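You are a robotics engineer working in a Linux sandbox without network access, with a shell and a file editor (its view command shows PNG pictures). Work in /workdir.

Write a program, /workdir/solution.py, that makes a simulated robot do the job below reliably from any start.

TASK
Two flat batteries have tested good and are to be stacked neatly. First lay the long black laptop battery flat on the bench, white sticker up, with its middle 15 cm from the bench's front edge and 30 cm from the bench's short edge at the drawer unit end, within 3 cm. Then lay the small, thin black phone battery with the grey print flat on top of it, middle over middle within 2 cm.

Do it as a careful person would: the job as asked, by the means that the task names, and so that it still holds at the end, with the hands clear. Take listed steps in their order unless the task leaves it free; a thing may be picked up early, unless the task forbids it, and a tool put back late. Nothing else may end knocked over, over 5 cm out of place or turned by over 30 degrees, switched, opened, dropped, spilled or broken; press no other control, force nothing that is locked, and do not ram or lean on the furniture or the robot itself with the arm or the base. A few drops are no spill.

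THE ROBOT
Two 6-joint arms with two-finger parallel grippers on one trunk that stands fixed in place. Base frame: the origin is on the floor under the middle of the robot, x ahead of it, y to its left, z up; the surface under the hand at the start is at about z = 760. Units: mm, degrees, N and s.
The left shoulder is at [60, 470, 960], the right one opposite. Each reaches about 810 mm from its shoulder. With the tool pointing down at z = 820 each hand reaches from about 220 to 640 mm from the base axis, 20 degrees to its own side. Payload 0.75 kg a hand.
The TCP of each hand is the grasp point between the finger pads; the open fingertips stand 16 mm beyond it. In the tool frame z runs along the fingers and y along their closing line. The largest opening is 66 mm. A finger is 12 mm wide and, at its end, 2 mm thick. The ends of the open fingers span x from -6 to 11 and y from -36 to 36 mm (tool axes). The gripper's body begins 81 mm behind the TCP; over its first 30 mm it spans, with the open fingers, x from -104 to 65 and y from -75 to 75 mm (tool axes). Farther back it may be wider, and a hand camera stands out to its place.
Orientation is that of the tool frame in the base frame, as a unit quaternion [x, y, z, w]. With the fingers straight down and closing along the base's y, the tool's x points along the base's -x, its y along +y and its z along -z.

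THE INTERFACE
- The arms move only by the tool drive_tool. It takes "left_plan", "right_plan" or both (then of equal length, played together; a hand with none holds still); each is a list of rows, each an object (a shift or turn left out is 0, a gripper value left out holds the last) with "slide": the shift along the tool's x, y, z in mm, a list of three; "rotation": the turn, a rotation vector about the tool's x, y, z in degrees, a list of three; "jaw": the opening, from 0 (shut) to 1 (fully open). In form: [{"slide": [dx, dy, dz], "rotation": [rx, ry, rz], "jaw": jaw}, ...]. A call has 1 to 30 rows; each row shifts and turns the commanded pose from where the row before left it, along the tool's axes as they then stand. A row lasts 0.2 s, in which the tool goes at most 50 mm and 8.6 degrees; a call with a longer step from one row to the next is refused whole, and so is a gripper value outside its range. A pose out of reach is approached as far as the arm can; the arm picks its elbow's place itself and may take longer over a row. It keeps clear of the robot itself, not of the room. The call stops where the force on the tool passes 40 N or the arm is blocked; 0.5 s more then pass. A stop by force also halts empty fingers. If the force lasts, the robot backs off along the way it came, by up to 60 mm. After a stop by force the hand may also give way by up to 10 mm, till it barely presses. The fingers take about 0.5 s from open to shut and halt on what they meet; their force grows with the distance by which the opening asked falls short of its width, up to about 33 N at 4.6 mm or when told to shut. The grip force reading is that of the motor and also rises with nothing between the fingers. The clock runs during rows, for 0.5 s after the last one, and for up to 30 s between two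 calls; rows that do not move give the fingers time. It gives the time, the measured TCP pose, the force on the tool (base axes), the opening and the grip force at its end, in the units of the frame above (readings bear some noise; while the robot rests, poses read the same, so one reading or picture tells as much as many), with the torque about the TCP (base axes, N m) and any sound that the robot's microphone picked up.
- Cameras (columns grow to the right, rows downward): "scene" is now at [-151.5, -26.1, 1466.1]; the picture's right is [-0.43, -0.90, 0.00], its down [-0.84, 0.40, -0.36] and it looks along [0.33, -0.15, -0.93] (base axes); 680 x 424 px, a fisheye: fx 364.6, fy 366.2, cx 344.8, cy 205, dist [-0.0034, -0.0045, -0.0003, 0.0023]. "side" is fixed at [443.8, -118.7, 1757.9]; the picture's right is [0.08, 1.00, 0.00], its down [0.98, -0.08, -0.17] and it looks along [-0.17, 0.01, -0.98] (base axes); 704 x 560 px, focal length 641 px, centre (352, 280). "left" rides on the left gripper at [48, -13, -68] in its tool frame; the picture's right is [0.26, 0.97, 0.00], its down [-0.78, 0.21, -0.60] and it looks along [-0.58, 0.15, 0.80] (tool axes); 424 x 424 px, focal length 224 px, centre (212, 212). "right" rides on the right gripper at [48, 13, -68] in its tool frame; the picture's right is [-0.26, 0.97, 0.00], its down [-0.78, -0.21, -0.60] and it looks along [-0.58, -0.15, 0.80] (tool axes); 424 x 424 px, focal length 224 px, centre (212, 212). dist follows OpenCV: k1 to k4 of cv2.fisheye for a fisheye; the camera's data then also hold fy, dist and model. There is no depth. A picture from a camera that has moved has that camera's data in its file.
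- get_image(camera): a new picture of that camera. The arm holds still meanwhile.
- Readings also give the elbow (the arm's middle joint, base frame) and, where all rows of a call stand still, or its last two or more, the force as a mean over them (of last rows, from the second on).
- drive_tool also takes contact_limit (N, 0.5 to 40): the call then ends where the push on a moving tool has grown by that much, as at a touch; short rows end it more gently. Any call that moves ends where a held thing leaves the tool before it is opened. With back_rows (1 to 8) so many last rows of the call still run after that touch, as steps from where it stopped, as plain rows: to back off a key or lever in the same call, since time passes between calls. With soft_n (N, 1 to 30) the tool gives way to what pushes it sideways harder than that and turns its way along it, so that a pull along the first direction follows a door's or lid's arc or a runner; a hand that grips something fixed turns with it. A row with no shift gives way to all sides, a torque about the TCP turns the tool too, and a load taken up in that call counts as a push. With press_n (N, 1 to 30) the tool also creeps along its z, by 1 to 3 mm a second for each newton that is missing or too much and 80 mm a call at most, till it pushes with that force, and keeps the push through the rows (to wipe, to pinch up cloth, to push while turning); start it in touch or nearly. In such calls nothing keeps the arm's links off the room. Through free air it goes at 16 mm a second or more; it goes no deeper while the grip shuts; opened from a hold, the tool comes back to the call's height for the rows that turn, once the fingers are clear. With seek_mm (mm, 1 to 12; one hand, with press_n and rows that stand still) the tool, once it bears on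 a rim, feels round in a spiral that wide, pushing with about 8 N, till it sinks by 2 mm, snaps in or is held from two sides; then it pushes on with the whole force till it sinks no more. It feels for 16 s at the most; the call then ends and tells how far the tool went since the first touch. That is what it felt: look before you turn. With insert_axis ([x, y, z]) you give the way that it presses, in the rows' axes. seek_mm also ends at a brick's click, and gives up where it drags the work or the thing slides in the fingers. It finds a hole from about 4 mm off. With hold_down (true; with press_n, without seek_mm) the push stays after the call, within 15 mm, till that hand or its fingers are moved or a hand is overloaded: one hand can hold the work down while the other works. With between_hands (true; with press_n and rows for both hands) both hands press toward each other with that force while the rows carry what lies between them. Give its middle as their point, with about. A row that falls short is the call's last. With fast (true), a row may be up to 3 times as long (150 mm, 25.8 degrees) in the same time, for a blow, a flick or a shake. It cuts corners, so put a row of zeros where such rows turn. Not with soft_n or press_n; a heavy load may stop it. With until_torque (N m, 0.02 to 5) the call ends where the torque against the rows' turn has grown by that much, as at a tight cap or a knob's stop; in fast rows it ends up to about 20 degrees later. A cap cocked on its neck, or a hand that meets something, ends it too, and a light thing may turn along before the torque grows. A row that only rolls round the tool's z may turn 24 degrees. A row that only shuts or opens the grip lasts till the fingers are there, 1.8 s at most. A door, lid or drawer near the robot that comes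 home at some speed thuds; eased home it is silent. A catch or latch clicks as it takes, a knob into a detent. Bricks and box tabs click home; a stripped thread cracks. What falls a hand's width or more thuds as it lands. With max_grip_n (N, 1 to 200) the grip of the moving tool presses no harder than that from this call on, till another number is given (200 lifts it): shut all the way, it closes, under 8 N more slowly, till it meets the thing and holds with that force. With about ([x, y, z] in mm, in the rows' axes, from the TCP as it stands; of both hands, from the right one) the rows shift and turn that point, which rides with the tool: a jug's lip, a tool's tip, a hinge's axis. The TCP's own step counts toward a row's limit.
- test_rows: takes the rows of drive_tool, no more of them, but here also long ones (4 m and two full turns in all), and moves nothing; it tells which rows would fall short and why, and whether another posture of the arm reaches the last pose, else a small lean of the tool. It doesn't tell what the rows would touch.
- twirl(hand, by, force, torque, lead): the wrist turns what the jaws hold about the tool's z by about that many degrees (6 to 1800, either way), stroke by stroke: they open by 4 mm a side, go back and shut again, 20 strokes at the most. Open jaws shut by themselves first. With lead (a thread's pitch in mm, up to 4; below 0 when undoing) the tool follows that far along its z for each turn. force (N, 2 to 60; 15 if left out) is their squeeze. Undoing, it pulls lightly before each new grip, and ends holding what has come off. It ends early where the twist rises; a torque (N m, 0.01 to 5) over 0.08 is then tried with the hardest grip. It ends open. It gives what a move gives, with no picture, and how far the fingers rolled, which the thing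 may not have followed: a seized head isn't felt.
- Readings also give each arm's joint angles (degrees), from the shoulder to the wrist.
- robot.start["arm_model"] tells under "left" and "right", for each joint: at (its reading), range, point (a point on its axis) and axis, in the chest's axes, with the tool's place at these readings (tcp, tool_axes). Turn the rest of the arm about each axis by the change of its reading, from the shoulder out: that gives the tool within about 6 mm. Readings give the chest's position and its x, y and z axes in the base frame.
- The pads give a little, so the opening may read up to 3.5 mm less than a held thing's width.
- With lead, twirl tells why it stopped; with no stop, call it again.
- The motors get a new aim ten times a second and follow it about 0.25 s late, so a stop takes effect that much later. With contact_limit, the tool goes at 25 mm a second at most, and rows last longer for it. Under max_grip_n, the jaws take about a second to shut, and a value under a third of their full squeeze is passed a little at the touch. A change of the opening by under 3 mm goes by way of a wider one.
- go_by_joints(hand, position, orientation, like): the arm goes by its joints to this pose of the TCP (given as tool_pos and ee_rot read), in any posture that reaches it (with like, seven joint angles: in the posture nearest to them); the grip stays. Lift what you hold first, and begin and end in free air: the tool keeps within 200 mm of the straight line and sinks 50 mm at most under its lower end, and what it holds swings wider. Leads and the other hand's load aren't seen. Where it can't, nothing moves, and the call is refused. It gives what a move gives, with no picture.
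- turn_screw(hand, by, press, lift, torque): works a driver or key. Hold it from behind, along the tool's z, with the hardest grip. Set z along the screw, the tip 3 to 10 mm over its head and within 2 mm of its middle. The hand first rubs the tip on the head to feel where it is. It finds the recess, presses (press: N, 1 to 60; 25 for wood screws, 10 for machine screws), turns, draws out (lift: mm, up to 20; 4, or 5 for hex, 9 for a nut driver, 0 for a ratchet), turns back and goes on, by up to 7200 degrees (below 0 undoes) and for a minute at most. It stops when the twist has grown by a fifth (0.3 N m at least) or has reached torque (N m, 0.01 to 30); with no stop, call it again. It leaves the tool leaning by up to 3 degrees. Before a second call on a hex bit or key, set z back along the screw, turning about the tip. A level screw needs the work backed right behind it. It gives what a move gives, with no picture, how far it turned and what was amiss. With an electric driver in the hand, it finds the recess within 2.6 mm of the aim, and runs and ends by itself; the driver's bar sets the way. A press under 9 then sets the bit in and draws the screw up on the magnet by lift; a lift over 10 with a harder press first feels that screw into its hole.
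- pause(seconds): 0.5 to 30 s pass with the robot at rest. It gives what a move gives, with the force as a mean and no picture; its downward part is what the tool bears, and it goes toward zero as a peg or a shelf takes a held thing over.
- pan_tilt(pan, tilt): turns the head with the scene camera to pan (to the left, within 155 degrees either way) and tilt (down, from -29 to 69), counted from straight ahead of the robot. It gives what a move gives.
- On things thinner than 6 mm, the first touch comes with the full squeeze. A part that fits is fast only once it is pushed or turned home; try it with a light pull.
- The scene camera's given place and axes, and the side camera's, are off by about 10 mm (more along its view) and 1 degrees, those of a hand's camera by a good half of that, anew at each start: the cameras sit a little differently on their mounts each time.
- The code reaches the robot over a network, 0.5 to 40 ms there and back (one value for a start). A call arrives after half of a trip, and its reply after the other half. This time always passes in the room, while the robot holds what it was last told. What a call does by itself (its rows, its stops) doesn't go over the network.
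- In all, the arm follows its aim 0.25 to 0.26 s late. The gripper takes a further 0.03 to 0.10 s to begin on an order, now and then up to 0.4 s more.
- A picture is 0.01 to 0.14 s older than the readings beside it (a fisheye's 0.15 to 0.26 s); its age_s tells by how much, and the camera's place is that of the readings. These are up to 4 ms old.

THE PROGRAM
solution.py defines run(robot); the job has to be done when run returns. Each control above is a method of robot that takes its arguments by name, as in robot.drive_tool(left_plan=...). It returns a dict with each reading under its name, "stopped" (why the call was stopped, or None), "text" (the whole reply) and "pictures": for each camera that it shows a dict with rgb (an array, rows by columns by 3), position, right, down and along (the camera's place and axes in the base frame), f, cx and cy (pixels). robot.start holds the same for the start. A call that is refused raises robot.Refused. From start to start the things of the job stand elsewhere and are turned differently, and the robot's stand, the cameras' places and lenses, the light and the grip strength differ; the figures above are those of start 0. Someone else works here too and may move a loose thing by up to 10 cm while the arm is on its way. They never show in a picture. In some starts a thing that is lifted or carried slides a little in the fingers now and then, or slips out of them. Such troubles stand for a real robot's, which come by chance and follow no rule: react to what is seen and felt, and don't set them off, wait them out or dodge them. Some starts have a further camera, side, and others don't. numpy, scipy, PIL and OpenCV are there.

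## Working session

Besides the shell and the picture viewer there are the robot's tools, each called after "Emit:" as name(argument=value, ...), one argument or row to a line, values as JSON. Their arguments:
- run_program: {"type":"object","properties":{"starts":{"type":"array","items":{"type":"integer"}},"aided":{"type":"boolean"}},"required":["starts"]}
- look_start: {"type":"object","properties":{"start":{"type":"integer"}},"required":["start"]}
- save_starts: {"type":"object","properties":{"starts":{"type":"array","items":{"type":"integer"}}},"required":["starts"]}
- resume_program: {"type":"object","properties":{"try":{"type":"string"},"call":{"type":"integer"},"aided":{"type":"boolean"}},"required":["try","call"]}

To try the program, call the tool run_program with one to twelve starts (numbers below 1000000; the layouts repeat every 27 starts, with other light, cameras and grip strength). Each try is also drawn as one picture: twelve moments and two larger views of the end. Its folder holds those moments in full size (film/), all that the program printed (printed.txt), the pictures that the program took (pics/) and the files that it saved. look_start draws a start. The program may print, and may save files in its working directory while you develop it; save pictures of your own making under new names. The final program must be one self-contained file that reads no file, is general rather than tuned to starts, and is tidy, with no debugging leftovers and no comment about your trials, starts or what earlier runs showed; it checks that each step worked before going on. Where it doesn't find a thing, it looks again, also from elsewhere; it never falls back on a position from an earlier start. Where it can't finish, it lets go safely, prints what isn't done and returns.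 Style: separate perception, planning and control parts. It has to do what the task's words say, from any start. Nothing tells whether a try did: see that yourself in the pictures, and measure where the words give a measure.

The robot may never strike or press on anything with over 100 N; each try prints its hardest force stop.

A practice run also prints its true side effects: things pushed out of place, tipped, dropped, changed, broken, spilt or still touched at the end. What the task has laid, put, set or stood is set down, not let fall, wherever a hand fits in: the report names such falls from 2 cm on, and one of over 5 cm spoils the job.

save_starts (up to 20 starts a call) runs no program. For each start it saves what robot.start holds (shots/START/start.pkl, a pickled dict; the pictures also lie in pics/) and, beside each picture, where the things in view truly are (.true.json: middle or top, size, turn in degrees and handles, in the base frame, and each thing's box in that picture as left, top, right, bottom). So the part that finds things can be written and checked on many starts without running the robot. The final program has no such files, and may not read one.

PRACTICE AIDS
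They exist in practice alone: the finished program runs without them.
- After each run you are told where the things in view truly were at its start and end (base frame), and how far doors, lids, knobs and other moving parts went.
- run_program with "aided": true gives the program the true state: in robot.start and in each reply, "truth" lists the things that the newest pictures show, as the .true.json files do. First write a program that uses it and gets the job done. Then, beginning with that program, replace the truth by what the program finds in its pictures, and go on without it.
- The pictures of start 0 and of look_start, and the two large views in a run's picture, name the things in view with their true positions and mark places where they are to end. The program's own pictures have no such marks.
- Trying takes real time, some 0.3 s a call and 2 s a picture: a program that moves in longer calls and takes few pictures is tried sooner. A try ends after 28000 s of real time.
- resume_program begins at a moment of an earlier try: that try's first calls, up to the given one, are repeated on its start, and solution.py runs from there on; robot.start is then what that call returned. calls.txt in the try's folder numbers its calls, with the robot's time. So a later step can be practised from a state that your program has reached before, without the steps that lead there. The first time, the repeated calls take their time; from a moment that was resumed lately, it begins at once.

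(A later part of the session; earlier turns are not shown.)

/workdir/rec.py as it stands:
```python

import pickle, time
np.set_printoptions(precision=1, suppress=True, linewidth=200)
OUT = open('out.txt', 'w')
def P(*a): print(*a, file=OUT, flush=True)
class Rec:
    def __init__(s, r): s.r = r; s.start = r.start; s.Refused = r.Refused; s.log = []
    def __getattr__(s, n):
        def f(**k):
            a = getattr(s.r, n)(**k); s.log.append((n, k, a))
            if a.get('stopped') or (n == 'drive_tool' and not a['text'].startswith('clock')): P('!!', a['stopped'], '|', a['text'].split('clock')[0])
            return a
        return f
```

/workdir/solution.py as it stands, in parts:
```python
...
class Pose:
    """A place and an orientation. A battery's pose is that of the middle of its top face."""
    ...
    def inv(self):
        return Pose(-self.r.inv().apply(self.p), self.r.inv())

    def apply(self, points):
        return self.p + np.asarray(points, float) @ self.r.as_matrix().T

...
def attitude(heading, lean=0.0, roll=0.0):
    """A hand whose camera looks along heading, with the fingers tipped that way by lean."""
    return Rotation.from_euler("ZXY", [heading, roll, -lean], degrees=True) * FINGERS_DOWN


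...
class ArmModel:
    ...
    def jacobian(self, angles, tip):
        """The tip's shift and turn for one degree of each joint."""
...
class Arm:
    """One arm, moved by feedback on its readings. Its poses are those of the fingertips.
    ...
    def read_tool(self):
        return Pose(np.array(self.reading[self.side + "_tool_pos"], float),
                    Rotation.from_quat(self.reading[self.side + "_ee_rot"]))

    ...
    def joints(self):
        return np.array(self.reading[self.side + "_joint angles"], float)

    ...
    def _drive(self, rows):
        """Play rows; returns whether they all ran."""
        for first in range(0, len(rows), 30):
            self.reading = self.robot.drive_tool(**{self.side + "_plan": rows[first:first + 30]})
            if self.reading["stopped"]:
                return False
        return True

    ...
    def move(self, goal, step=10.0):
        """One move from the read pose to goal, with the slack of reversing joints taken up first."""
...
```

Emit:
run_program(
  starts=[0,2,3,7,13,15],
  aided=true,
)

```text
start 0: the program ran to its end; ended at 242 s after 187 calls; force stops 0; side effects: none; picture: runs/008_start0/film.png
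truly, at the start (base frame, mm): laptop battery middle [469.0, -196.0, 768.0], turned -90.0 degrees; bench end top [400.0, -140.0, 760.0], turned -90.0 degrees; phone battery middle [284.0, 92.0, 762.0], turned 122.0 degrees; print key middle [617.0, -390.0, 831.0], slid to -0.0 (shut 0.0, open 2.0); second network plug middle [417.0, 40.0, 765.0], turned -90.0 degrees; first network plug middle [417.0, 80.0, 765.0], turned -90.0 degrees; red test probe middle [569.0, -115.0, 765.0], turned -93.0 degrees; blue patch lead middle [477.0, 23.0, 763.0]; label printer middle [655.0, -362.0, 802.0], turned -90.0 degrees; black test probe middle [595.0, -120.0, 765.0], turned -93.0 degrees; blue memory bundle middle [506.0, 161.0, 785.0], turned -114.0 degrees; green memory bundle middle [520.0, 185.0, 770.0], turned -126.0 degrees; clear memory tray middle [522.0, 183.0, 768.0], turned -126.0 degrees; black test lead middle [625.0, -62.0, 774.0]; cable test key middle [562.0, 156.0, 785.0], slid to -0.0 (shut 0.0, open 2.0); red test lead middle [588.0, 104.0, 788.0]
truly, at the end (base frame, mm): laptop battery middle [469.0, -196.0, 768.0], turned -90.0 degrees; bench end top [400.0, -140.0, 760.0], turned -90.0 degrees; phone battery middle [284.0, 92.0, 762.0], turned 122.0 degrees; monitor panel middle [747.0, 407.0, 950.0], turned to -0.0 degrees (shut 0.0, open 15.0); ashtray collar middle [670.0, 439.0, 847.0], turned -102.0 degrees
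truly, parts that move: print key slides from 0 (shut) to 2 (open) mm: -0 at the start, -0 to -0 on the way, -0 at the end; cable test key slides from 0 (shut) to 2 (open) mm: -0 at the start, -0 to -0 on the way, -0 at the end; monitor panel turns from 0 (shut) to 15 (open) degrees: -0 at the start, -0 to -0 on the way, -0 at the end; computer power button slides from 0 (shut) to 2 (open) mm: -0 at the start, -0 to -0 on the way, -0 at the end; meter dial turns from -60 (shut) to 60 (open) degrees: -60 at the start, -60 to -60 on the way, -60 at the end; mouse main button slides from 0 (shut) to 1 (open) mm: -0 at the start, -0 to -0 on the way, -0 at the end; mouse wheel turns from 0 (shut) to 360 (open) degrees: 0 at the start, 0 to 0 on the way, 0 at the end; mouse menu button slides from 0 (shut) to 1 (open) mm: -0 at the start, -0 to -0 on the way, -0 at the end

start 2: the program ran to its end; ended at 240 s after 187 calls; force stops 0; side effects: none; picture: runs/008_start2/film.png
truly, at the start (base frame, mm): laptop battery middle [520.0, -159.0, 768.0], turned -90.0 degrees; bench end top [450.0, -90.0, 760.0], turned -90.0 degrees; phone battery middle [355.0, 133.0, 762.0], turned -107.0 degrees; first network plug middle [467.0, 130.0, 765.0], turned -90.0 degrees; second network plug middle [467.0, 90.0, 765.0], turned -90.0 degrees; print key middle [667.0, -340.0, 831.0], slid to -0.0 (shut 0.0, open 2.0); blue patch lead middle [527.0, 73.0, 763.0]; blue memory bundle middle [556.0, 212.0, 785.0], turned -114.0 degrees; green memory bundle middle [570.0, 235.0, 770.0], turned -126.0 degrees; label printer middle [705.0, -312.0, 802.0], turned -90.0 degrees; clear memory tray middle [572.0, 233.0, 768.0], turned -126.0 degrees; cable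 test key middle [612.0, 206.0, 785.0], slid to -0.0 (shut 0.0, open 2.0); red test lead middle [637.0, 154.0, 788.0]; computer mouse middle [549.0, 322.0, 774.0], turned -102.0 degrees; red test probe middle [619.0, -65.0, 765.0], turned -93.0 degrees; meter dial middle [654.0, 88.0, 800.0], turned to -60.0 degrees (shut -60.0, open 60.0)
truly, at the end (base frame, mm): laptop battery middle [520.0, -159.0, 768.0], turned -90.0 degrees; bench end top [450.0, -90.0, 760.0], turned -90.0 degrees; phone battery middle [355.0, 133.0, 762.0], turned -107.0 degrees; monitor panel middle [796.0, 457.0, 950.0], turned to -0.0 degrees (shut 0.0, open 15.0)
truly, parts that move: print key slides from 0 (shut) to 2 (open) mm: -0 at the start, -0 to -0 on the way, -0 at the end; cable test key slides from 0 (shut) to 2 (open) mm: -0 at the start, -0 to -0 on the way, -0 at the end; meter dial turns from -60 (shut) to 60 (open) degrees: -60 at the start, -60 to -60 on the way, -60 at the end; monitor panel turns from 0 (shut) to 15 (open) degrees: -0 at the start, -0 to -0 on the way, -0 at the end; computer power button slides from 0 (shut) to 2 (open) mm: -0 at the start, -0 to -0 on the way, -0 at the end; top drawer slides from 0 (shut) to 400 (open) mm: 0 at the start, 0 to 0 on the way, 0 at the end; mouse main button slides from 0 (shut) to 1 (open) mm: -0 at the start, -0 to -0 on the way, -0 at the end; mouse wheel turns from 0 (shut) to 360 (open) degrees: 0 at the start, 0 to 0 on the way, 0 at the end

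start 3: the program ran to its end; ended at 240 s after 187 calls; force stops 0; side effects: none; picture: runs/008_start3/film.png
truly, at the start (base frame, mm): laptop battery middle [461.0, -79.0, 768.0], turned -90.0 degrees; bench end top [400.0, -40.0, 760.0], turned -90.0 degrees; phone battery middle [312.0, 189.0, 762.0], turned -46.0 degrees; second network plug middle [417.0, 140.0, 765.0], turned -90.0 degrees; first network plug middle [417.0, 180.0, 765.0], turned -90.0 degrees; blue patch lead middle [477.0, 123.0, 763.0]; blue memory bundle middle [506.0, 261.0, 785.0], turned -114.0 degrees; green memory bundle middle [520.0, 285.0, 770.0], turned -126.0 degrees; cable test key middle [562.0, 256.0, 785.0], slid to -0.0 (shut 0.0, open 2.0); clear memory tray middle [523.0, 283.0, 768.0], turned -126.0 degrees; meter dial middle [604.0, 138.0, 800.0], turned to -60.0 degrees (shut -60.0, open 60.0); red test lead middle [588.0, 204.0, 788.0]; multimeter middle [602.0, 144.0, 778.0], turned -166.0 degrees; computer mouse middle [499.0, 372.0, 774.0], turned -102.0 degrees; cable tester middle [586.0, 263.0, 772.0], turned -136.0 degrees; red test probe middle [569.0, -15.0, 765.0], turned -93.0 degrees
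truly, at the end (base frame, mm): laptop battery middle [461.0, -79.0, 768.0], turned -90.0 degrees; bench end top [400.0, -40.0, 760.0], turned -90.0 degrees; phone battery middle [312.0, 189.0, 762.0], turned -46.0 degrees; monitor panel middle [747.0, 507.0, 950.0], turned to -0.0 degrees (shut 0.0, open 15.0)
truly, parts that move: cable test key slides from 0 (shut) to 2 (open) mm: -0 at the start, -0 to -0 on the way, -0 at the end; meter dial turns from -60 (shut) to 60 (open) degrees: -60 at the start, -60 to -60 on the way, -60 at the end; monitor panel turns from 0 (shut) to 15 (open) degrees: -0 at the start, -0 to -0 on the way, -0 at the end; print key slides from 0 (shut) to 2 (open) mm: -0 at the start, -0 to -0 on the way, -0 at the end; computer power button slides from 0 (shut) to 2 (open) mm: -0 at the start, -0 to -0 on the way, -0 at the end; mouse main button slides from 0 (shut) to 1 (open) mm: -0 at the start, -0 to -0 on the way, -0 at the end; mouse menu button slides from 0 (shut) to 1 (open) mm: -0 at the start, -0 to -0 on the way, -0 at the end; pad enter key slides from 0 (shut) to 3 (open) mm: -0 at the start, -0 to -0 on the way, -0 at the end

start 7: the program ran to its end; ended at 247 s after 187 calls; force stops 0; side effects: none; picture: runs/008_start7/film.png
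truly, at the start (base frame, mm): laptop battery middle [566.0, -184.0, 768.0], turned -135.0 degrees; bench end top [537.0, -99.0, 760.0], turned -135.0 degrees; phone battery middle [614.0, 123.0, 762.0], turned -30.0 degrees; print key middle [514.0, -429.0, 831.0], slid to -0.0 (shut 0.0, open 2.0); label printer middle [561.0, -436.0, 802.0], turned -135.0 degrees
truly, at the end (base frame, mm): laptop battery middle [566.0, -184.0, 768.0], turned -135.0 degrees; bench end top [537.0, -99.0, 760.0], turned -135.0 degrees; phone battery middle [614.0, 123.0, 762.0], turned -30.0 degrees; print key middle [514.0, -429.0, 831.0], slid to -0.0 (shut 0.0, open 2.0)
truly, parts that move: print key slides from 0 (shut) to 2 (open) mm: -0 at the start, -0 to -0 on the way, -0 at the end; meter dial turns from -60 (shut) to 60 (open) degrees: -60 at the start, -60 to -60 on the way, -60 at the end; computer power button slides from 0 (shut) to 2 (open) mm: -0 at the start, -0 to -0 on the way, -0 at the end; cable test key slides from 0 (shut) to 2 (open) mm: -0 at the start, -0 to -0 on the way, -0 at the end; mouse main button slides from 0 (shut) to 1 (open) mm: -0 at the start, -0 to -0 on the way, -0 at the end; mouse menu button slides from 0 (shut) to 1 (open) mm: -0 at the start, -0 to -0 on the way, -0 at the end

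start 13: the program ran to its end; ended at 243 s after 187 calls; force stops 0; side effects: none; picture: runs/008_start13/film.png
truly, at the start (base frame, mm): laptop battery middle [561.0, -188.0, 768.0], turned -135.0 degrees; bench end top [537.0, -99.0, 760.0], turned -135.0 degrees; phone battery middle [618.0, 139.0, 762.0], turned -111.0 degrees; print key middle [514.0, -429.0, 831.0], slid to -0.0 (shut 0.0, open 2.0); red test probe middle [675.0, -201.0, 765.0], turned -138.0 degrees; label printer middle [561.0, -436.0, 802.0], turned -135.0 degrees; black test probe middle [690.0, -223.0, 765.0], turned -138.0 degrees; second network plug middle [677.0, 16.0, 765.0], turned -135.0 degrees; blue patch lead middle [707.0, -38.0, 763.0]; first network plug middle [705.0, 45.0, 765.0], turned -135.0 degrees; black test lead middle [752.0, -203.0, 774.0]; black banana plug middle [771.0, -144.0, 795.0], turned 149.0 degrees; computer power button middle [667.0, -434.0, 796.0], slid to -0.0 (shut 0.0, open 2.0)
truly, at the end (base frame, mm): laptop battery middle [561.0, -188.0, 768.0], turned -135.0 degrees; bench end top [537.0, -99.0, 760.0], turned -135.0 degrees; phone battery middle [618.0, 139.0, 762.0], turned -111.0 degrees; print key middle [514.0, -429.0, 831.0], slid to -0.0 (shut 0.0, open 2.0)
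truly, parts that move: print key slides from 0 (shut) to 2 (open) mm: -0 at the start, -0 to -0 on the way, -0 at the end; computer power button slides from 0 (shut) to 2 (open) mm: -0 at the start, -0 to -0 on the way, -0 at the end; meter dial turns from -60 (shut) to 60 (open) degrees: -60 at the start, -60 to -60 on the way, -60 at the end; cable test key slides from 0 (shut) to 2 (open) mm: -0 at the start, -0 to -0 on the way, -0 at the end; mouse main button slides from 0 (shut) to 1 (open) mm: -0 at the start, -0 to -0 on the way, -0 at the end; mouse menu button slides from 0 (shut) to 1 (open) mm: -0 at the start, -0 to -0 on the way, -0 at the end; laptop lid turns from 0 (shut) to 130 (open) degrees: -0 at the start, -0 to -0 on the way, -0 at the end; pad enter key slides from 0 (shut) to 3 (open) mm: -0 at the start, -0 to -0 on the way, -0 at the end

start 15: the program ran to its end; ended at 240 s after 187 calls; force stops 0; side effects: none; picture: runs/008_start15/film.png
truly, at the start (base frame, mm): laptop battery middle [483.0, -200.0, 768.0], turned -90.0 degrees; bench end top [400.0, -140.0, 760.0], turned -90.0 degrees; phone battery middle [292.0, 112.0, 762.0], turned -83.0 degrees; print key middle [617.0, -390.0, 831.0], slid to -0.0 (shut 0.0, open 2.0); second network plug middle [417.0, 40.0, 765.0], turned -90.0 degrees; first network plug middle [417.0, 80.0, 765.0], turned -90.0 degrees; label printer middle [655.0, -362.0, 802.0], turned -90.0 degrees; blue patch lead middle [477.0, 23.0, 763.0]; blue memory bundle middle [506.0, 161.0, 785.0], turned -114.0 degrees; computer power button middle [728.0, -285.0, 796.0], slid to -0.0 (shut 0.0, open 2.0); green memory bundle middle [520.0, 185.0, 770.0], turned -126.0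 degrees; red test probe middle [569.0, -115.0, 765.0], turned -93.0 degrees; clear memory tray middle [522.0, 183.0, 768.0], turned -126.0 degrees; cable test key middle [562.0, 156.0, 785.0], slid to -0.0 (shut 0.0, open 2.0); black test probe middle [595.0, -120.0, 765.0], turned -93.0 degrees; red test lead middle [588.0, 104.0, 788.0]
truly, at the end (base frame, mm): laptop battery middle [483.0, -200.0, 768.0], turned -90.0 degrees; bench end top [400.0, -140.0, 760.0], turned -90.0 degrees; phone battery middle [292.0, 112.0, 762.0], turned -83.0 degrees; monitor panel middle [747.0, 407.0, 950.0], turned to -0.0 degrees (shut 0.0, open 15.0); ashtray collar middle [670.0, 439.0, 847.0], turned -102.0 degrees
truly, parts that move: print key slides from 0 (shut) to 2 (open) mm: -0 at the start, -0 to -0 on the way, -0 at the end; computer power button slides from 0 (shut) to 2 (open) mm: -0 at the start, -0 to -0 on the way, -0 at the end; cable test key slides from 0 (shut) to 2 (open) mm: -0 at the start, -0 to -0 on the way, -0 at the end; monitor panel turns from 0 (shut) to 15 (open) degrees: -0 at the start, -0 to -0 on the way, -0 at the end; meter dial turns from -60 (shut) to 60 (open) degrees: -60 at the start, -60 to -60 on the way, -60 at the end; mouse main button slides from 0 (shut) to 1 (open) mm: -0 at the start, -0 to -0 on the way, -0 at the end; mouse wheel turns from 0 (shut) to 360 (open) degrees: 0 at the start, 0 to 0 on the way, 0 at the end; mouse menu button slides from 0 (shut) to 1 (open) mm: -0 at the start, -0 to -0 on the way, -0 at the end
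```

```bash
cd /workdir; cat runs/008_start7/out.txt; for s in 0 2 3 13 15; do head -3 runs/008_start$s/out.txt | cut -c1-120; grep '!!' runs/008_start$s/out.txt; done; tail -28 runs/008_start0/out.txt
```

```text
left True [ 46.9 -18.4 -67.6] 4.989279747009277
right True [ 42.1   6.  -60.7] 4.640016555786133
head (array([ 538.9, -191.2,  779.7]), np.float64(-134.65312620443922), np.float64(0.9716982194106707)) {'name': 'laptop battery', 'centre': [566.0, -184.0, 768.0], 'size': [262.0, 37.0, 16.0], 'yaw': -135.0, 'tilt': 0, 'foot_top_z': [760.0, 776.0]}
look [ 449.  -226.9 1023. ] [ 4.5 -2.5 -1.8]
look [ 383.  -154.9 1025.3] [-0.4  0.5 -9.6]
look [ 395.4 -143.3  992.7] [ 0.  -0.  12.3]
look [ 453.6 -206.7  991. ] [0.3 0.1 2.9]
right 0.65
(0, 0, -20) [0.1 0.4 0.9] [0.3 0.5 0.9] [-1.5 -0.  -3.8] [-0.  -0.1  0.2]
(0, 0, 15) [ 0.7 -1.9 -5.6] [-2.6  1.2 -8. ] [ 0.2 -0.3  3.9] [-0.4  0.3  0.2]
(-25, 0, 0) [ 1.2  0.4 -3.2] [-1.8 -1.1  0.4] [ 3.  -0.6  8.3] [-0.1  0.5 -0.3]
(-25, 0, 0) [-2.5 -0.  -6.4] [ 2.5 -0.5  3.7] [-2.2 -0.1 -3.9] [-0.1 -0.4  0.2]
(25, 0, 0) [ 2.8  0.6 12. ] [-2.4 -0.3 -1. ] [ 3.4 -0.4  1.5] [ 0.1  0.8 -0.1]
(25, 0, 0) [-0.  -1.2  0. ] [ 0.6  1.1 -0.8] [-1.  -0.8 -1.3] [-0.1 -0.5 -0. ]
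(0, 25, 0) [ 0.2 -3.4 -1.8] [ 2.2 -0.4  4.4] [-1.8  1.  -4.4] [-0.1 -0.3  0. ]
(0, 0, -5) [1.1 0.9 0.1] [-4.  -0.3 -5.5] [ 0.2 -0.4 -1.3] [-0.  0. -0.]
(0, -3, 0) [0.4 0.3 0.1] [ 0.3 -0.4 -0.5] [ 0.1 -0.2 -0.6] [ 0.2 -0.1 -0.2]
(3, 0, 0) [1.7 0.1 6.7] [-1.3  1.  -2.7] [1.7 0.9 2.1] [ 0.3  0.3 -0. ]
(0, 0, -4) [-0.4 -0.6 -0.1] [-0.6 -0.6 -1. ] [ 0.2 -0.3 -0.6] [-0.2 -0.2  0.1]
(0, 0, -4) [1.9 0.1 1.7] [-1.6 -0.7 -1. ] [4.6 0.4 4. ] [-0.   0.8 -0.2]
(-3, 0, 0) [ -4.5   0.3 -11.8] [ 0.9 -0.3 -2.5] [-2.1 -0.1 -2.8] [ 0.1 -0.2 -0. ]
right 0.0
(0, 0, -20) [ 0.7 -2.1 -0.2] [-1.3 -1.5 -2.8] [-1.   0.  -3.6] [-0.1 -0.2  0.1]
(0, 0, 15) [ -5.4   1.  -15.6] [-0.5  0.5 -6.4] [2.1 0.6 2.7] [-0.   0.6 -0.1]
(-25, 0, 0) [-0.   1.   1.1] [-0.2  0.6  1.2] [-0.2 -0.7  1.5] [-0.3  0.2  0.3]
(-25, 0, 0) [ 0.1 -0.4 -1.6] [ 0.6 -1.7 -1.2] [ 0.7 -0.2 -0.6] [-0.1  0.  -0.1]
(25, 0, 0) [-0.4 -0.4 21.7] [ 0.5  1.  -1.4] [ 0.9  2.  -1.2] [-0.2 -0.1  0.1]
(25, 0, 0) [-0.3  0.   2. ] [ 0.8 -0.6 -0.6] [ 1.  -0.7 -0.6] [ 0.1 -0.2  0.1]
(0, 25, 0) [ 0.4 -2.2 -1.2] [-1.8 -0.5 -8.6] [-2.5  0.4 -6.6] [-0.2 -0.7  0.2]
(0, 0, -5) [-1.3  1.   0.1] [1.7 1.5 1.1] [1.7 0.2 1.4] [ 0.2  0.3 -0.3]
(0, -3, 0) [1.3 0.4 1. ] [ 0.3  0.3 -0.3] [-0.1  0.2 -0.4] [-0.2 -0.1  0.1]
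(3, 0, 0) [-1.7 -0.6  3.9] [-0.5 -0.1  4.7] [ 1.7 -1.3  6.2] [-0.2  0.6 -0.2]
(0, 0, -4) [ 2.  -0.4  3.4] [-0.1  0.3 -3.6] [-2.2  0.4 -4.1] [ 0.1 -0.4  0. ]
(0, 0, -4) [0.8 1.1 3.3] [1.8 0.2 2.8] [ 0.8 -0.6  0.2] [ 0.1  0.1 -0.1]
(-3, 0, 0) [-2.  -1.  -8.3] [-2.1 -0.3 -8.2] [-2.  -0.5 -7.8] [-0.1 -0.8  0.1]
left 0.65
(0, 0, -20) [ 0.9 -2.1 -0.3] [-1.5  1.  -1.6] [ 0.2  0.4 -0. ] [-0.  -0.1  0.5]
(0, 0, 15) [ -3.   -1.  -13.8] [-0.   0.2 -3.1] [-1.4  0.3  1.2] [-0.1 -0.3  0.1]
(-25, 0, 0) [0.2 0.7 0.1] [-0.7  1.2 -0.7] [1.3 0.1 4. ] [-0.1  0.3 -0.2]
(-25, 0, 0) [-0.2 -1.3 -2.4] [1.6 0.2 2.5] [-0.6  1.2 -2. ] [0.  0.2 0.2]
(25, 0, 0) [ 2.7 -1.3 12.3] [ 0.1 -0.6 -0.6] [-0.8  1.3 -1.2] [-0.  -0.2 -0. ]
(25, 0, 0) [ 2.1 -0.1  2.7] [-1.  -1.  -3.9] [-0.7  1.4 -2.7] [ 0.1 -0.2 -0.1]
(0, 25, 0) [ 0.6 -1.1  1.1] [1.9 0.7 4.8] [-1.3  0.3 -1. ] [ 0.2 -0.3  0.1]
(0, 0, -5) [-0.5 -0.6  2.2] [1.9 0.4 2.4] [-1.   0.1 -1. ] [ 0.3 -0.4  0.1]
(0, -3, 0) [-0.1 -1.2 -1.7] [-0.9 -0.3 -2.5] [-0.7 -0.9 -1.2] [-0.1 -0.2 -0.4]
(3, 0, 0) [0.1 1.  1.1] [0.5 0.3 0.3] [-0.9  0.6 -2.5] [-0.1 -0.3  0.1]
(0, 0, -4) [ 1.1 -0.6  1. ] [ 1.  -0.8  3.2] [-0.1  0.  -0.7] [-0.3 -0.2 -0.1]
(0, 0, -4) [-0.5  1.7 -1.1] [ 0.3 -1.2 -0.1] [-0.1 -0.2 -0.2] [ 0.  -0.1  0.2]
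(-3, 0, 0) [-1.1 -2.5 -7.7] [-2.2  0.9 -7.9] [-0.6  0.5 -0. ] [-0.  -0.2 -0. ]
left 0.0
(0, 0, -20) [-0.1 -2.  -0.5] [-0.3 -1.6 -1. ] [-1.4  0.5 -2. ] [-0.1 -0.3 -0.2]
(0, 0, 15) [ -3.6   0.1 -13.7] [ -1.3   2.  -12.4] [-1.   0.1 -2.2] [-0.1 -0.4 -0.1]
(-25, 0, 0) [3.  0.2 3.8] [-0.2 -0.9 -0.8] [-2.6 -1.3 -1.7] [-0.4 -0.4 -0.1]
(-25, 0, 0) [ 3.8 -0.3  2.4] [-0.9  0.5  1.1] [-1.1  1.   1.2] [0.2 0.3 0.2]
(25, 0, 0) [ 0.4  0.6 20.4] [ 1.2 -0.7 -0.1] [ 1.5  0.7 -0. ] [-0. -0.  0.]
(25, 0, 0) [-2.3  0.7 -1.5] [-0.2  0.8  0.2] [ 0.6 -0.3 -0.4] [-0. -0.  0.]
(0, 25, 0) [ 0.5 -3.1  0.2] [0.2 0.8 0.1] [-0.1  1.6 -0. ] [ 0.2 -0.2  0. ]
(0, 0, -5) [-0.   1.3  0. ] [ 1.6 -0.5  1.3] [ 1.  -0.3 -2.5] [-0.1  0.1  0.4]
(0, -3, 0) [-0.4  0.  -3.9] [-2.2 -1.  -5.1] [-2.6 -1.3 -5.1] [-0.1 -0.8 -0.4]
(3, 0, 0) [-1.4  0.8  1.4] [2.8 0.5 8.9] [ 3.1 -0.8  7.1] [ 0.3  1.1 -0.1]
(0, 0, -4) [ 1.1 -1.2  4.3] [-1.9 -0.1 -2.9] [-0.6  1.6 -2.5] [ 0.  -0.2  0.1]
(0, 0, -4) [-0.4  1.6  1.3] [-0.5  1.4  0.7] [ 0.1 -0.9  0.1] [ 0.1 -0.1  0.1]
(-3, 0, 0) [ 1.4 -2.3 -4.5] [-0.2 -0.4 -7. ] [ -4.9   0.4 -13.9] [-0.1 -1.2 -0.1]
left True [ 48.6 -14.3 -69.6] 5.150425434112549
right True [ 53.8  13.1 -59.4] 4.151095867156982
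head (array([ 463.3, -185.8,  786.8]), np.float64(-91.87210382431616), np.float64(0.961828668184922)) {'name': 'laptop b
left True [ 44.3 -11.9 -70.1] 4.687722444534302
right True [ 36.6  13.4 -60.3] 4.1129655838012695
head (array([ 500.4, -164.8,  777. ]), np.float64(-90.43719199964879), np.float64(0.9612433015373908)) {'name': 'laptop 
left True [ 41.  -13.8 -63.7] 5.337514877319336
right True [ 44.6   5.8 -65.5] 4.35938572883606
head (array([471. , -81.4, 793.8]), np.float64(-89.71273970831557), np.float64(0.9521846325802444)) {'name': 'laptop bat
left True [ 43.4  -8.7 -59.6] 4.903485536575317
right True [ 51.9   7.7 -69.8] 4.496445894241333
head (array([ 562. , -182.6,  782.5]), np.float64(-134.00944799110928), np.float64(0.9696095062729829)) {'name': 'laptop
left True [ 55.6 -10.1 -72.4] 4.862502098083496
right True [ 48.4  11.8 -66.4] 4.5432798862457275
head (array([ 476.4, -201.2,  769.9]), np.float64(-91.301734442164), np.float64(0.937881673214825)) {'name': 'laptop bat
left 0.65
(0, 0, -20) [-0.5 -0.5 -0. ] [2.1 0.4 2.6] [-1.2 -0.7 -1.8] [-0.5 -0.2  0.2]
(0, 0, 15) [ 0.5 -0.1 -3.1] [-2.5 -0.4 -1.6] [2.1 0.1 2.7] [-0.2  0.4 -0. ]
(-25, 0, 0) [-1.2  0.8 -0.5] [ 1.2 -1.9  1.3] [-1.6  0.4 -0.6] [ 0.1 -0.1  0.3]
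(-25, 0, 0) [ 1.4 -0.2  0.3] [-1.2  0.1 -0.5] [ 1.4 -1.   1. ] [ 0.1  0.4 -0.5]
(25, 0, 0) [ 1.3 -0.3  3.9] [1.1 1.6 0.8] [-2.6 -0.5 -2.4] [-0.  -0.6  0.2]
(25, 0, 0) [ 1.4 -0.6  0.6] [-1.6  1.  -1.3] [ 1.7 -0.5  0.6] [ 0.1  0.  -0.5]
(0, 25, 0) [-2.3  0.6 -4.8] [ 0.9  0.8 -0.4] [-1.1  0.6 -1.9] [-0.1  0.2  0.3]
(0, 0, -5) [ 1.9 -1.2  4.9] [-0.8 -0.6  0.9] [ 0.6  0.1 -0.2] [ 0.1 -0.1 -0. ]
(0, -3, 0) [-3.2  1.4 -3.1] [ 3.2 -0.5  2.2] [-0.7 -0.6 -1.1] [ 0.2 -0.2 -0.2]
(3, 0, 0) [ 0.4  0.8 -0.9] [ 0.4  0.3 -0.4] [-2.3 -0.7 -2.9] [ 0.2 -0.4  0.1]
(0, 0, -4) [ 0.2 -0.7  2.1] [ 2.3 -0.5  1. ] [-0.5 -0.5 -0. ] [ 0.2 -0.2 -0.2]
(0, 0, -4) [-0.7  1.5 -0.4] [-0.2 -0.9 -0.9] [-0.5 -0.4 -0.6] [-0.3 -0.2  0. ]
(-3, 0, 0) [-2.6  1.  -4.6] [1.7 0.  0.2] [-1.1 -0.3 -1.5] [-0.3  0.   0. ]
left 0.0
(0, 0, -20) [ 1.7 -1.1  0.1] [-0.1 -0.6 -1.5] [-1.   0.4 -1.9] [ 0.2 -0.3  0.1]
(0, 0, 15) [ -6.3   1.3 -15. ] [-0.9 -0.4 -1.4] [ 1.7 -0.7  2.7] [ 0.   0.4 -0.2]
(-25, 0, 0) [2.5 2.  2.6] [ 1.3 -0.4  1.8] [-0.4 -2.1  0.7] [-0.5 -0.1 -0.1]
(-25, 0, 0) [-0.4  1.8 -0.6] [0.5 0.5 0.1] [-0.8 -1.1 -0.8] [-0.1 -0.3 -0. ]
(25, 0, 0) [-1.1 -2.1  8. ] [0.7 0.4 0.1] [0.9 0.5 0.3] [ 0.1 -0.1 -0. ]
(25, 0, 0) [-1.3 -0.1 -0.5] [-0.2 -1.4  0.2] [0.5 0.8 0.1] [ 0.2 -0.1  0.2]
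(0, 25, 0) [ 1.5  0.1 -0.7] [ 0.5  0.4 -3.2] [-1.8  0.4 -4.1] [ 0.3 -0.4  0.2]
(0, 0, -5) [-1.6 -0.2  1. ] [1.8 0.7 2.9] [ 1.8 -0.   3. ] [-0.1  0.6 -0.1]
(0, -3, 0) [ 1.1 -0.3  2.5] [ 0.2 -1.1  1.7] [0.2 0.6 1.2] [ 0.2  0.3 -0.1]
(3, 0, 0) [-5.3 -0.5 -4. ] [ 0.6  0.7 -0. ] [1.5 1.3 0.7] [ 0.5  0.4 -0.1]
(0, 0, -4) [ 1.9 -1.1  1.5] [1.8 1.  1.4] [ 0.1 -1.  -0.3] [-0.1 -0.2 -0.3]
(0, 0, -4) [-0.   1.   0.3] [-0.   0.8 -0.1] [-0.8 -1.7 -1.8] [-0.4  0.1 -0.2]
(-3, 0, 0) [ 0.4 -1.7 -3.4] [-2.2  0.3 -4.3] [-1.7  1.4 -4.1] [ 0.1 -0.5  0.6]
```

```bash
cd /workdir; head -c 600 runs/008_start7/calls.txt; ls runs/008_start7; cat > e6.py <<'E'
def run(robot):
    np.set_printoptions(precision=2)
    robot=Rec(robot); a=Arm(robot,'left'); a.SLACK=a.SLACK*0
    r=Arm(robot,'right'); r.move(Pose(r.model.shoulder+[490,0,300],attitude(0,70)),35)
    a.move(Pose(np.array([614,100,900.]),attitude(-35,32)),35); a.move(Pose(np.array([614,100,860.]),attitude(-35,32)),35)
    k=[0,1,3,4,5,6]
    def show(t): P(t,a.joints[k],a.read_tool.p,a.reading['left_ee_rot'],a.reading['left_elbow'])
    for i in range(4): a._drive([{}]); show('still')
    for i in range(2): a.reading=robot.pause(seconds=3); show('pause')
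    for j,st,n in [(1,-.25,14),(1,.25,14),(3,-.25,12),(3,.25,12),(0,.1,8),(0,-.1,8),(5,.2,7),(5,-.2,7)]:
        for i in range(n):
            t=a.read_tool; tw=a.model.jacobian(a.joints,t.p)[:,j]*st
            a._drive([{'slide':t.r.inv().apply(tw[:3]).tolist(),'rotation':t.r.inv().apply(tw[3:]).tolist()},{}]); show(f'j{j} {st}')
E
cat src/[a-f]_*.py rec.py e6.py > solution.py
```

```text
1 3.8 s drive_tool
2 5.1 s drive_tool
3 5.2 s get_image
4 7.4 s drive_tool
5 7.4 s get_image
6 11.8 s drive_tool
7 13.2 s drive_tool
8 13.2 s get_image
9 14.6 s drive_tool
10 14.6 s get_image
11 16.4 s pan_tilt
12 16.4 s get_image
13 16.5 s get_image
14 23.3 s drive_tool
15 23.4 s get_image
16 24.9 s drive_tool
17 25.0 s get_image
18 26.1 s drive_tool
19 26.2 s get_image
20 27.7 s drive_tool
21 27.8 s get_image
22 29.7 s drive_tool
23 31.7 s drive_tool
24 33.4 s drive_tool
25 34.6 s drive_tool
26 35.7 s drive_tool
27 37.1 s drive_tool
28 38.2 s drive_tool
29 39.4 s drive_tool
30 40.9 s drive_tcalls.txt
film
film.png
out.txt
pics
printed.txt
solution.py
survey.pkl
```

Emit:
run_program(
  starts=[7],
  aided=true,
)

```text
start 7: the program ran to its end; ended at 96 s after 91 calls; force stops 0; side effects: none; picture: runs/009_start7/film.png
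truly, at the start (base frame, mm): laptop battery middle [566.0, -184.0, 768.0], turned -135.0 degrees; bench end top [537.0, -99.0, 760.0], turned -135.0 degrees; phone battery middle [614.0, 123.0, 762.0], turned -30.0 degrees; print key middle [514.0, -429.0, 831.0], slid to -0.0 (shut 0.0, open 2.0); label printer middle [561.0, -436.0, 802.0], turned -135.0 degrees
truly, at the end (base frame, mm): laptop battery middle [566.0, -184.0, 768.0], turned -135.0 degrees; bench end top [537.0, -99.0, 760.0], turned -135.0 degrees; phone battery middle [614.0, 123.0, 762.0], turned -30.0 degrees; second network plug middle [677.0, 16.0, 765.0], turned -135.0 degrees; first network plug middle [705.0, 45.0, 765.0], turned -135.0 degrees; blue patch lead middle [707.0, -38.0, 763.0]; blue memory bundle middle [825.0, 39.0, 785.0], turned -159.0 degrees; green memory bundle middle [852.0, 46.0, 770.0], turned -171.0 degrees; clear memory tray middle [852.0, 43.0, 768.0], turned -171.0 degrees; cable test key middle [861.0, -4.0, 785.0], slid to -0.0 (shut 0.0, open 2.0); red test lead middle [842.0, -59.0, 788.0]; meter dial middle [808.0, -117.0, 800.0], turned to -60.0 degrees (shut -60.0, open 60.0); computer mouse middle [899.0, 123.0, 774.0], turned -147.0 degrees; multimeter middle [811.0, -112.0, 778.0], turned 149.0 degrees; cable tester middle [883.0, -16.0, 772.0], turned 179.0 degrees; mouse main button middle [914.0, 148.0, 779.0], slid to -0.0 (shut 0.0, open 1.0)
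truly, parts that move: print key slides from 0 (shut) to 2 (open) mm: -0 at the start, -0 to -0 on the way, -0 at the end; cable test key slides from 0 (shut) to 2 (open) mm: -0 at the start, -0 to -0 on the way, -0 at the end; meter dial turns from -60 (shut) to 60 (open) degrees: -60 at the start, -60 to -60 on the way, -60 at the end; mouse main button slides from 0 (shut) to 1 (open) mm: -0 at the start, -0 to -0 on the way, -0 at the end
```

```bash
cd /workdir; head -8 runs/009_start7/out.txt; tail -n +7 runs/009_start7/out.txt | cut -d']' -f1
```

```text
still [33.4 48.7 53.5  1.5 44.7 -2.3] [614.5  99.3 882. ] [0.288, 0.914, -0.088, 0.271] [280.9, 323.8, 1112.9]
still [33.4 48.8 53.5  1.5 44.7 -2.3] [614.2  99.3 881.8] [0.288, 0.914, -0.088, 0.271] [280.9, 323.8, 1112.9]
still [33.4 48.8 53.6  1.5 44.7 -2.3] [614.1  99.4 881.4] [0.288, 0.914, -0.088, 0.27] [280.9, 323.8, 1112.9]
still [33.4 48.8 53.6  1.5 44.7 -2.3] [614.3  99.6 880.9] [0.288, 0.914, -0.088, 0.27] [280.9, 323.8, 1112.9]
pause [33.4 48.9 53.7  1.5 44.7 -2.3] [614.1 100.2 879.7] [0.288, 0.915, -0.087, 0.269] [280.9, 323.8, 1112.9]
pause [33.4 48.9 53.8  1.5 44.6 -2.3] [613.9 100.4 878.4] [0.288, 0.915, -0.087, 0.268] [280.9, 324.0, 1112.0]
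j1 -0.25 [33.4 48.9 53.8  1.5 44.7 -2.3] [613.6 100.6 878.1] [0.288, 0.916, -0.086, 0.267] [282.0, 324.0, 1112.1]
j1 -0.25 [33.4 48.9 53.8  1.7 44.8 -2.4] [613.3 100.6 877.6] [0.288, 0.916, -0.087, 0.266] [282.0, 324.0, 1112.1]
j1 -0.25 [33.4 48.9 53.8  1.5 44.7 -2.3
j1 -0.25 [33.4 48.9 53.8  1.7 44.8 -2.4
j1 -0.25 [33.3 49.  53.9  1.8 44.4 -2.7
j1 -0.25 [33.3 48.9 53.9  1.9 44.4 -2.7
j1 -0.25 [33.2 48.9 53.9  2.  44.6 -2.8
j1 -0.25 [33.2 48.9 53.9  2.  44.6 -2.8
j1 -0.25 [33.2 48.9 54.   1.9 44.4 -2.9
j1 -0.25 [33.2 48.9 54.   1.9 44.5 -2.8
j1 -0.25 [33.1 48.8 54.   1.7 44.4 -2.9
j1 -0.25 [33.1 48.8 54.   1.7 44.4 -2.8
j1 -0.25 [33.1 48.7 54.   1.9 44.4 -2.9
j1 -0.25 [33.1 48.6 54.   1.9 44.7 -2.9
j1 -0.25 [33.1 48.1 54.   1.9 44.7 -2.9
j1 -0.25 [33.1 47.6 54.2  1.5 44.4 -2.9
j1 0.25 [33.1 47.5 54.2  1.8 44.4 -2.9
j1 0.25 [33.1 47.5 54.   1.7 44.7 -2.9
j1 0.25 [33.1 47.5 53.9  1.7 44.7 -2.9
j1 0.25 [33.1 47.5 53.9  1.7 44.6 -2.9
j1 0.25 [33.2 47.5 53.9  1.7 44.6 -2.9
j1 0.25 [33.2 47.5 53.9  1.7 44.7 -2.9
j1 0.25 [33.2 47.5 53.9  1.7 44.7 -2.9
j1 0.25 [33.2 47.5 53.8  1.9 44.6 -2.9
j1 0.25 [33.2 47.6 53.8  1.9 44.6 -2.9
j1 0.25 [33.2 48.1 53.8  1.7 44.6 -2.9
j1 0.25 [33.2 48.5 53.6  1.9 44.6 -2.9
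j1 0.25 [33.2 48.9 53.4  1.7 44.7 -2.8
j1 0.25 [33.2 48.9 53.4  1.9 44.6 -2.8
j1 0.25 [33.2 49.5 53.1  1.8 45.1 -2.8
j3 -0.25 [33.2 49.5 53.   1.9 45.  -2.8
j3 -0.25 [33.2 49.5 53.   1.9 45.  -2.8
j3 -0.25 [33.2 49.5 53.   1.9 44.6 -2.8
j3 -0.25 [33.2 49.5 52.8  1.9 44.8 -2.8
j3 -0.25 [33.2 49.5 52.6  1.9 44.7 -2.8
j3 -0.25 [33.2 49.5 52.1  1.9 45.  -2.8
j3 -0.25 [33.2 49.6 52.   1.9 44.8 -2.8
j3 -0.25 [33.2 49.6 51.7  1.9 44.9 -2.8
j3 -0.25 [33.2 49.6 51.5  1.9 44.9 -2.8
j3 -0.25 [33.2 49.6 51.3  1.9 44.9 -2.8
j3 -0.25 [33.2 49.6 50.6  1.9 45.2 -2.8
j3 -0.25 [33.2 49.6 50.5  1.9 44.9 -2.8
j3 0.25 [33.2 49.6 50.5  1.5 44.9 -2.8
j3 0.25 [33.2 49.6 50.5  1.7 44.9 -2.8
j3 0.25 [33.2 49.6 50.8  1.7 44.7 -2.8
j3 0.25 [33.2 49.7 51.5  1.5 44.5 -2.8
j3 0.25 [33.2 49.7 51.7  1.7 44.6 -2.8
j3 0.25 [33.2 49.7 52.1  1.7 44.5 -2.8
j3 0.25 [33.2 49.7 52.2  1.9 44.7 -2.8
j3 0.25 [33.2 49.7 52.5  1.7 44.6 -2.8
j3 0.25 [33.2 49.7 52.7  1.9 44.5 -2.9
j3 0.25 [33.1 49.7 52.7  2.  44.5 -3. 
j3 0.25 [33.1 49.7 52.8  1.8 44.5 -3. 
j3 0.25 [33.1 49.7 53.4  1.8 44.4 -3. 
j0 0.1 [33.1 49.7 53.6  1.7 44.3 -2.9
j0 0.1 [33.2 49.7 53.9  1.6 44.1 -2.8
j0 0.1 [33.4 49.7 53.9  1.6 44.1 -2.6
j0 0.1 [33.5 49.7 53.9  1.6 44.1 -2.3
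j0 0.1 [33.5 49.7 53.9  1.9 44.2 -2.8
j0 0.1 [33.6 49.7 53.9  1.9 44.2 -2.8
j0 0.1 [33.7 49.7 53.9  1.9 44.2 -2.8
j0 0.1 [33.9 49.7 53.9  1.8 44.2 -2.5
j0 -0.1 [33.9 49.7 53.9  1.8 44.2 -2.5
j0 -0.1 [33.9 49.7 53.9  1.8 44.2 -2.5
j0 -0.1 [33.8 49.7 53.9  1.9 44.2 -2.8
j0 -0.1 [33.6 49.7 53.9  2.  44.2 -3. 
j0 -0.1 [33.6 49.7 54.   2.1 44.2 -3.1
j0 -0.1 [33.5 49.7 54.   1.5 44.4 -2.6
j0 -0.1 [33.5 49.7 53.9  1.5 44.5 -2.6
j0 -0.1 [33.3 49.7 53.9  1.5 44.5 -2.6
j5 0.2 [33.3 49.7 53.9  1.5 44.5 -2.6
j5 0.2 [33.3 49.8 53.8  1.7 44.5 -2.7
j5 0.2 [33.3 49.8 53.8  1.7 44.5 -2.7
j5 0.2 [33.3 49.8 53.8  2.  45.2 -2.9
j5 0.2 [33.2 49.8 53.8  2.  45.2 -3. 
j5 0.2 [33.2 49.8 53.8  1.8 45.3 -3. 
j5 0.2 [33.2 49.8 53.8  2.  45.9 -3.1
j5 -0.2 [33.2 49.8 53.5  2.  46.3 -3.1
j5 -0.2 [33.2 49.8 53.4  2.1 46.  -3.1
j5 -0.2 [33.2 49.8 53.4  1.8 45.7 -2.6
j5 -0.2 [33.2 49.8 53.4  1.8 45.7 -2.6
j5 -0.2 [33.2 49.8 53.5  1.8 45.5 -2.6
j5 -0.2 [33.2 49.8 53.5  1.8 45.3 -2.6
j5 -0.2 [33.2 49.8 53.4  1.8 45.  -2.6
```

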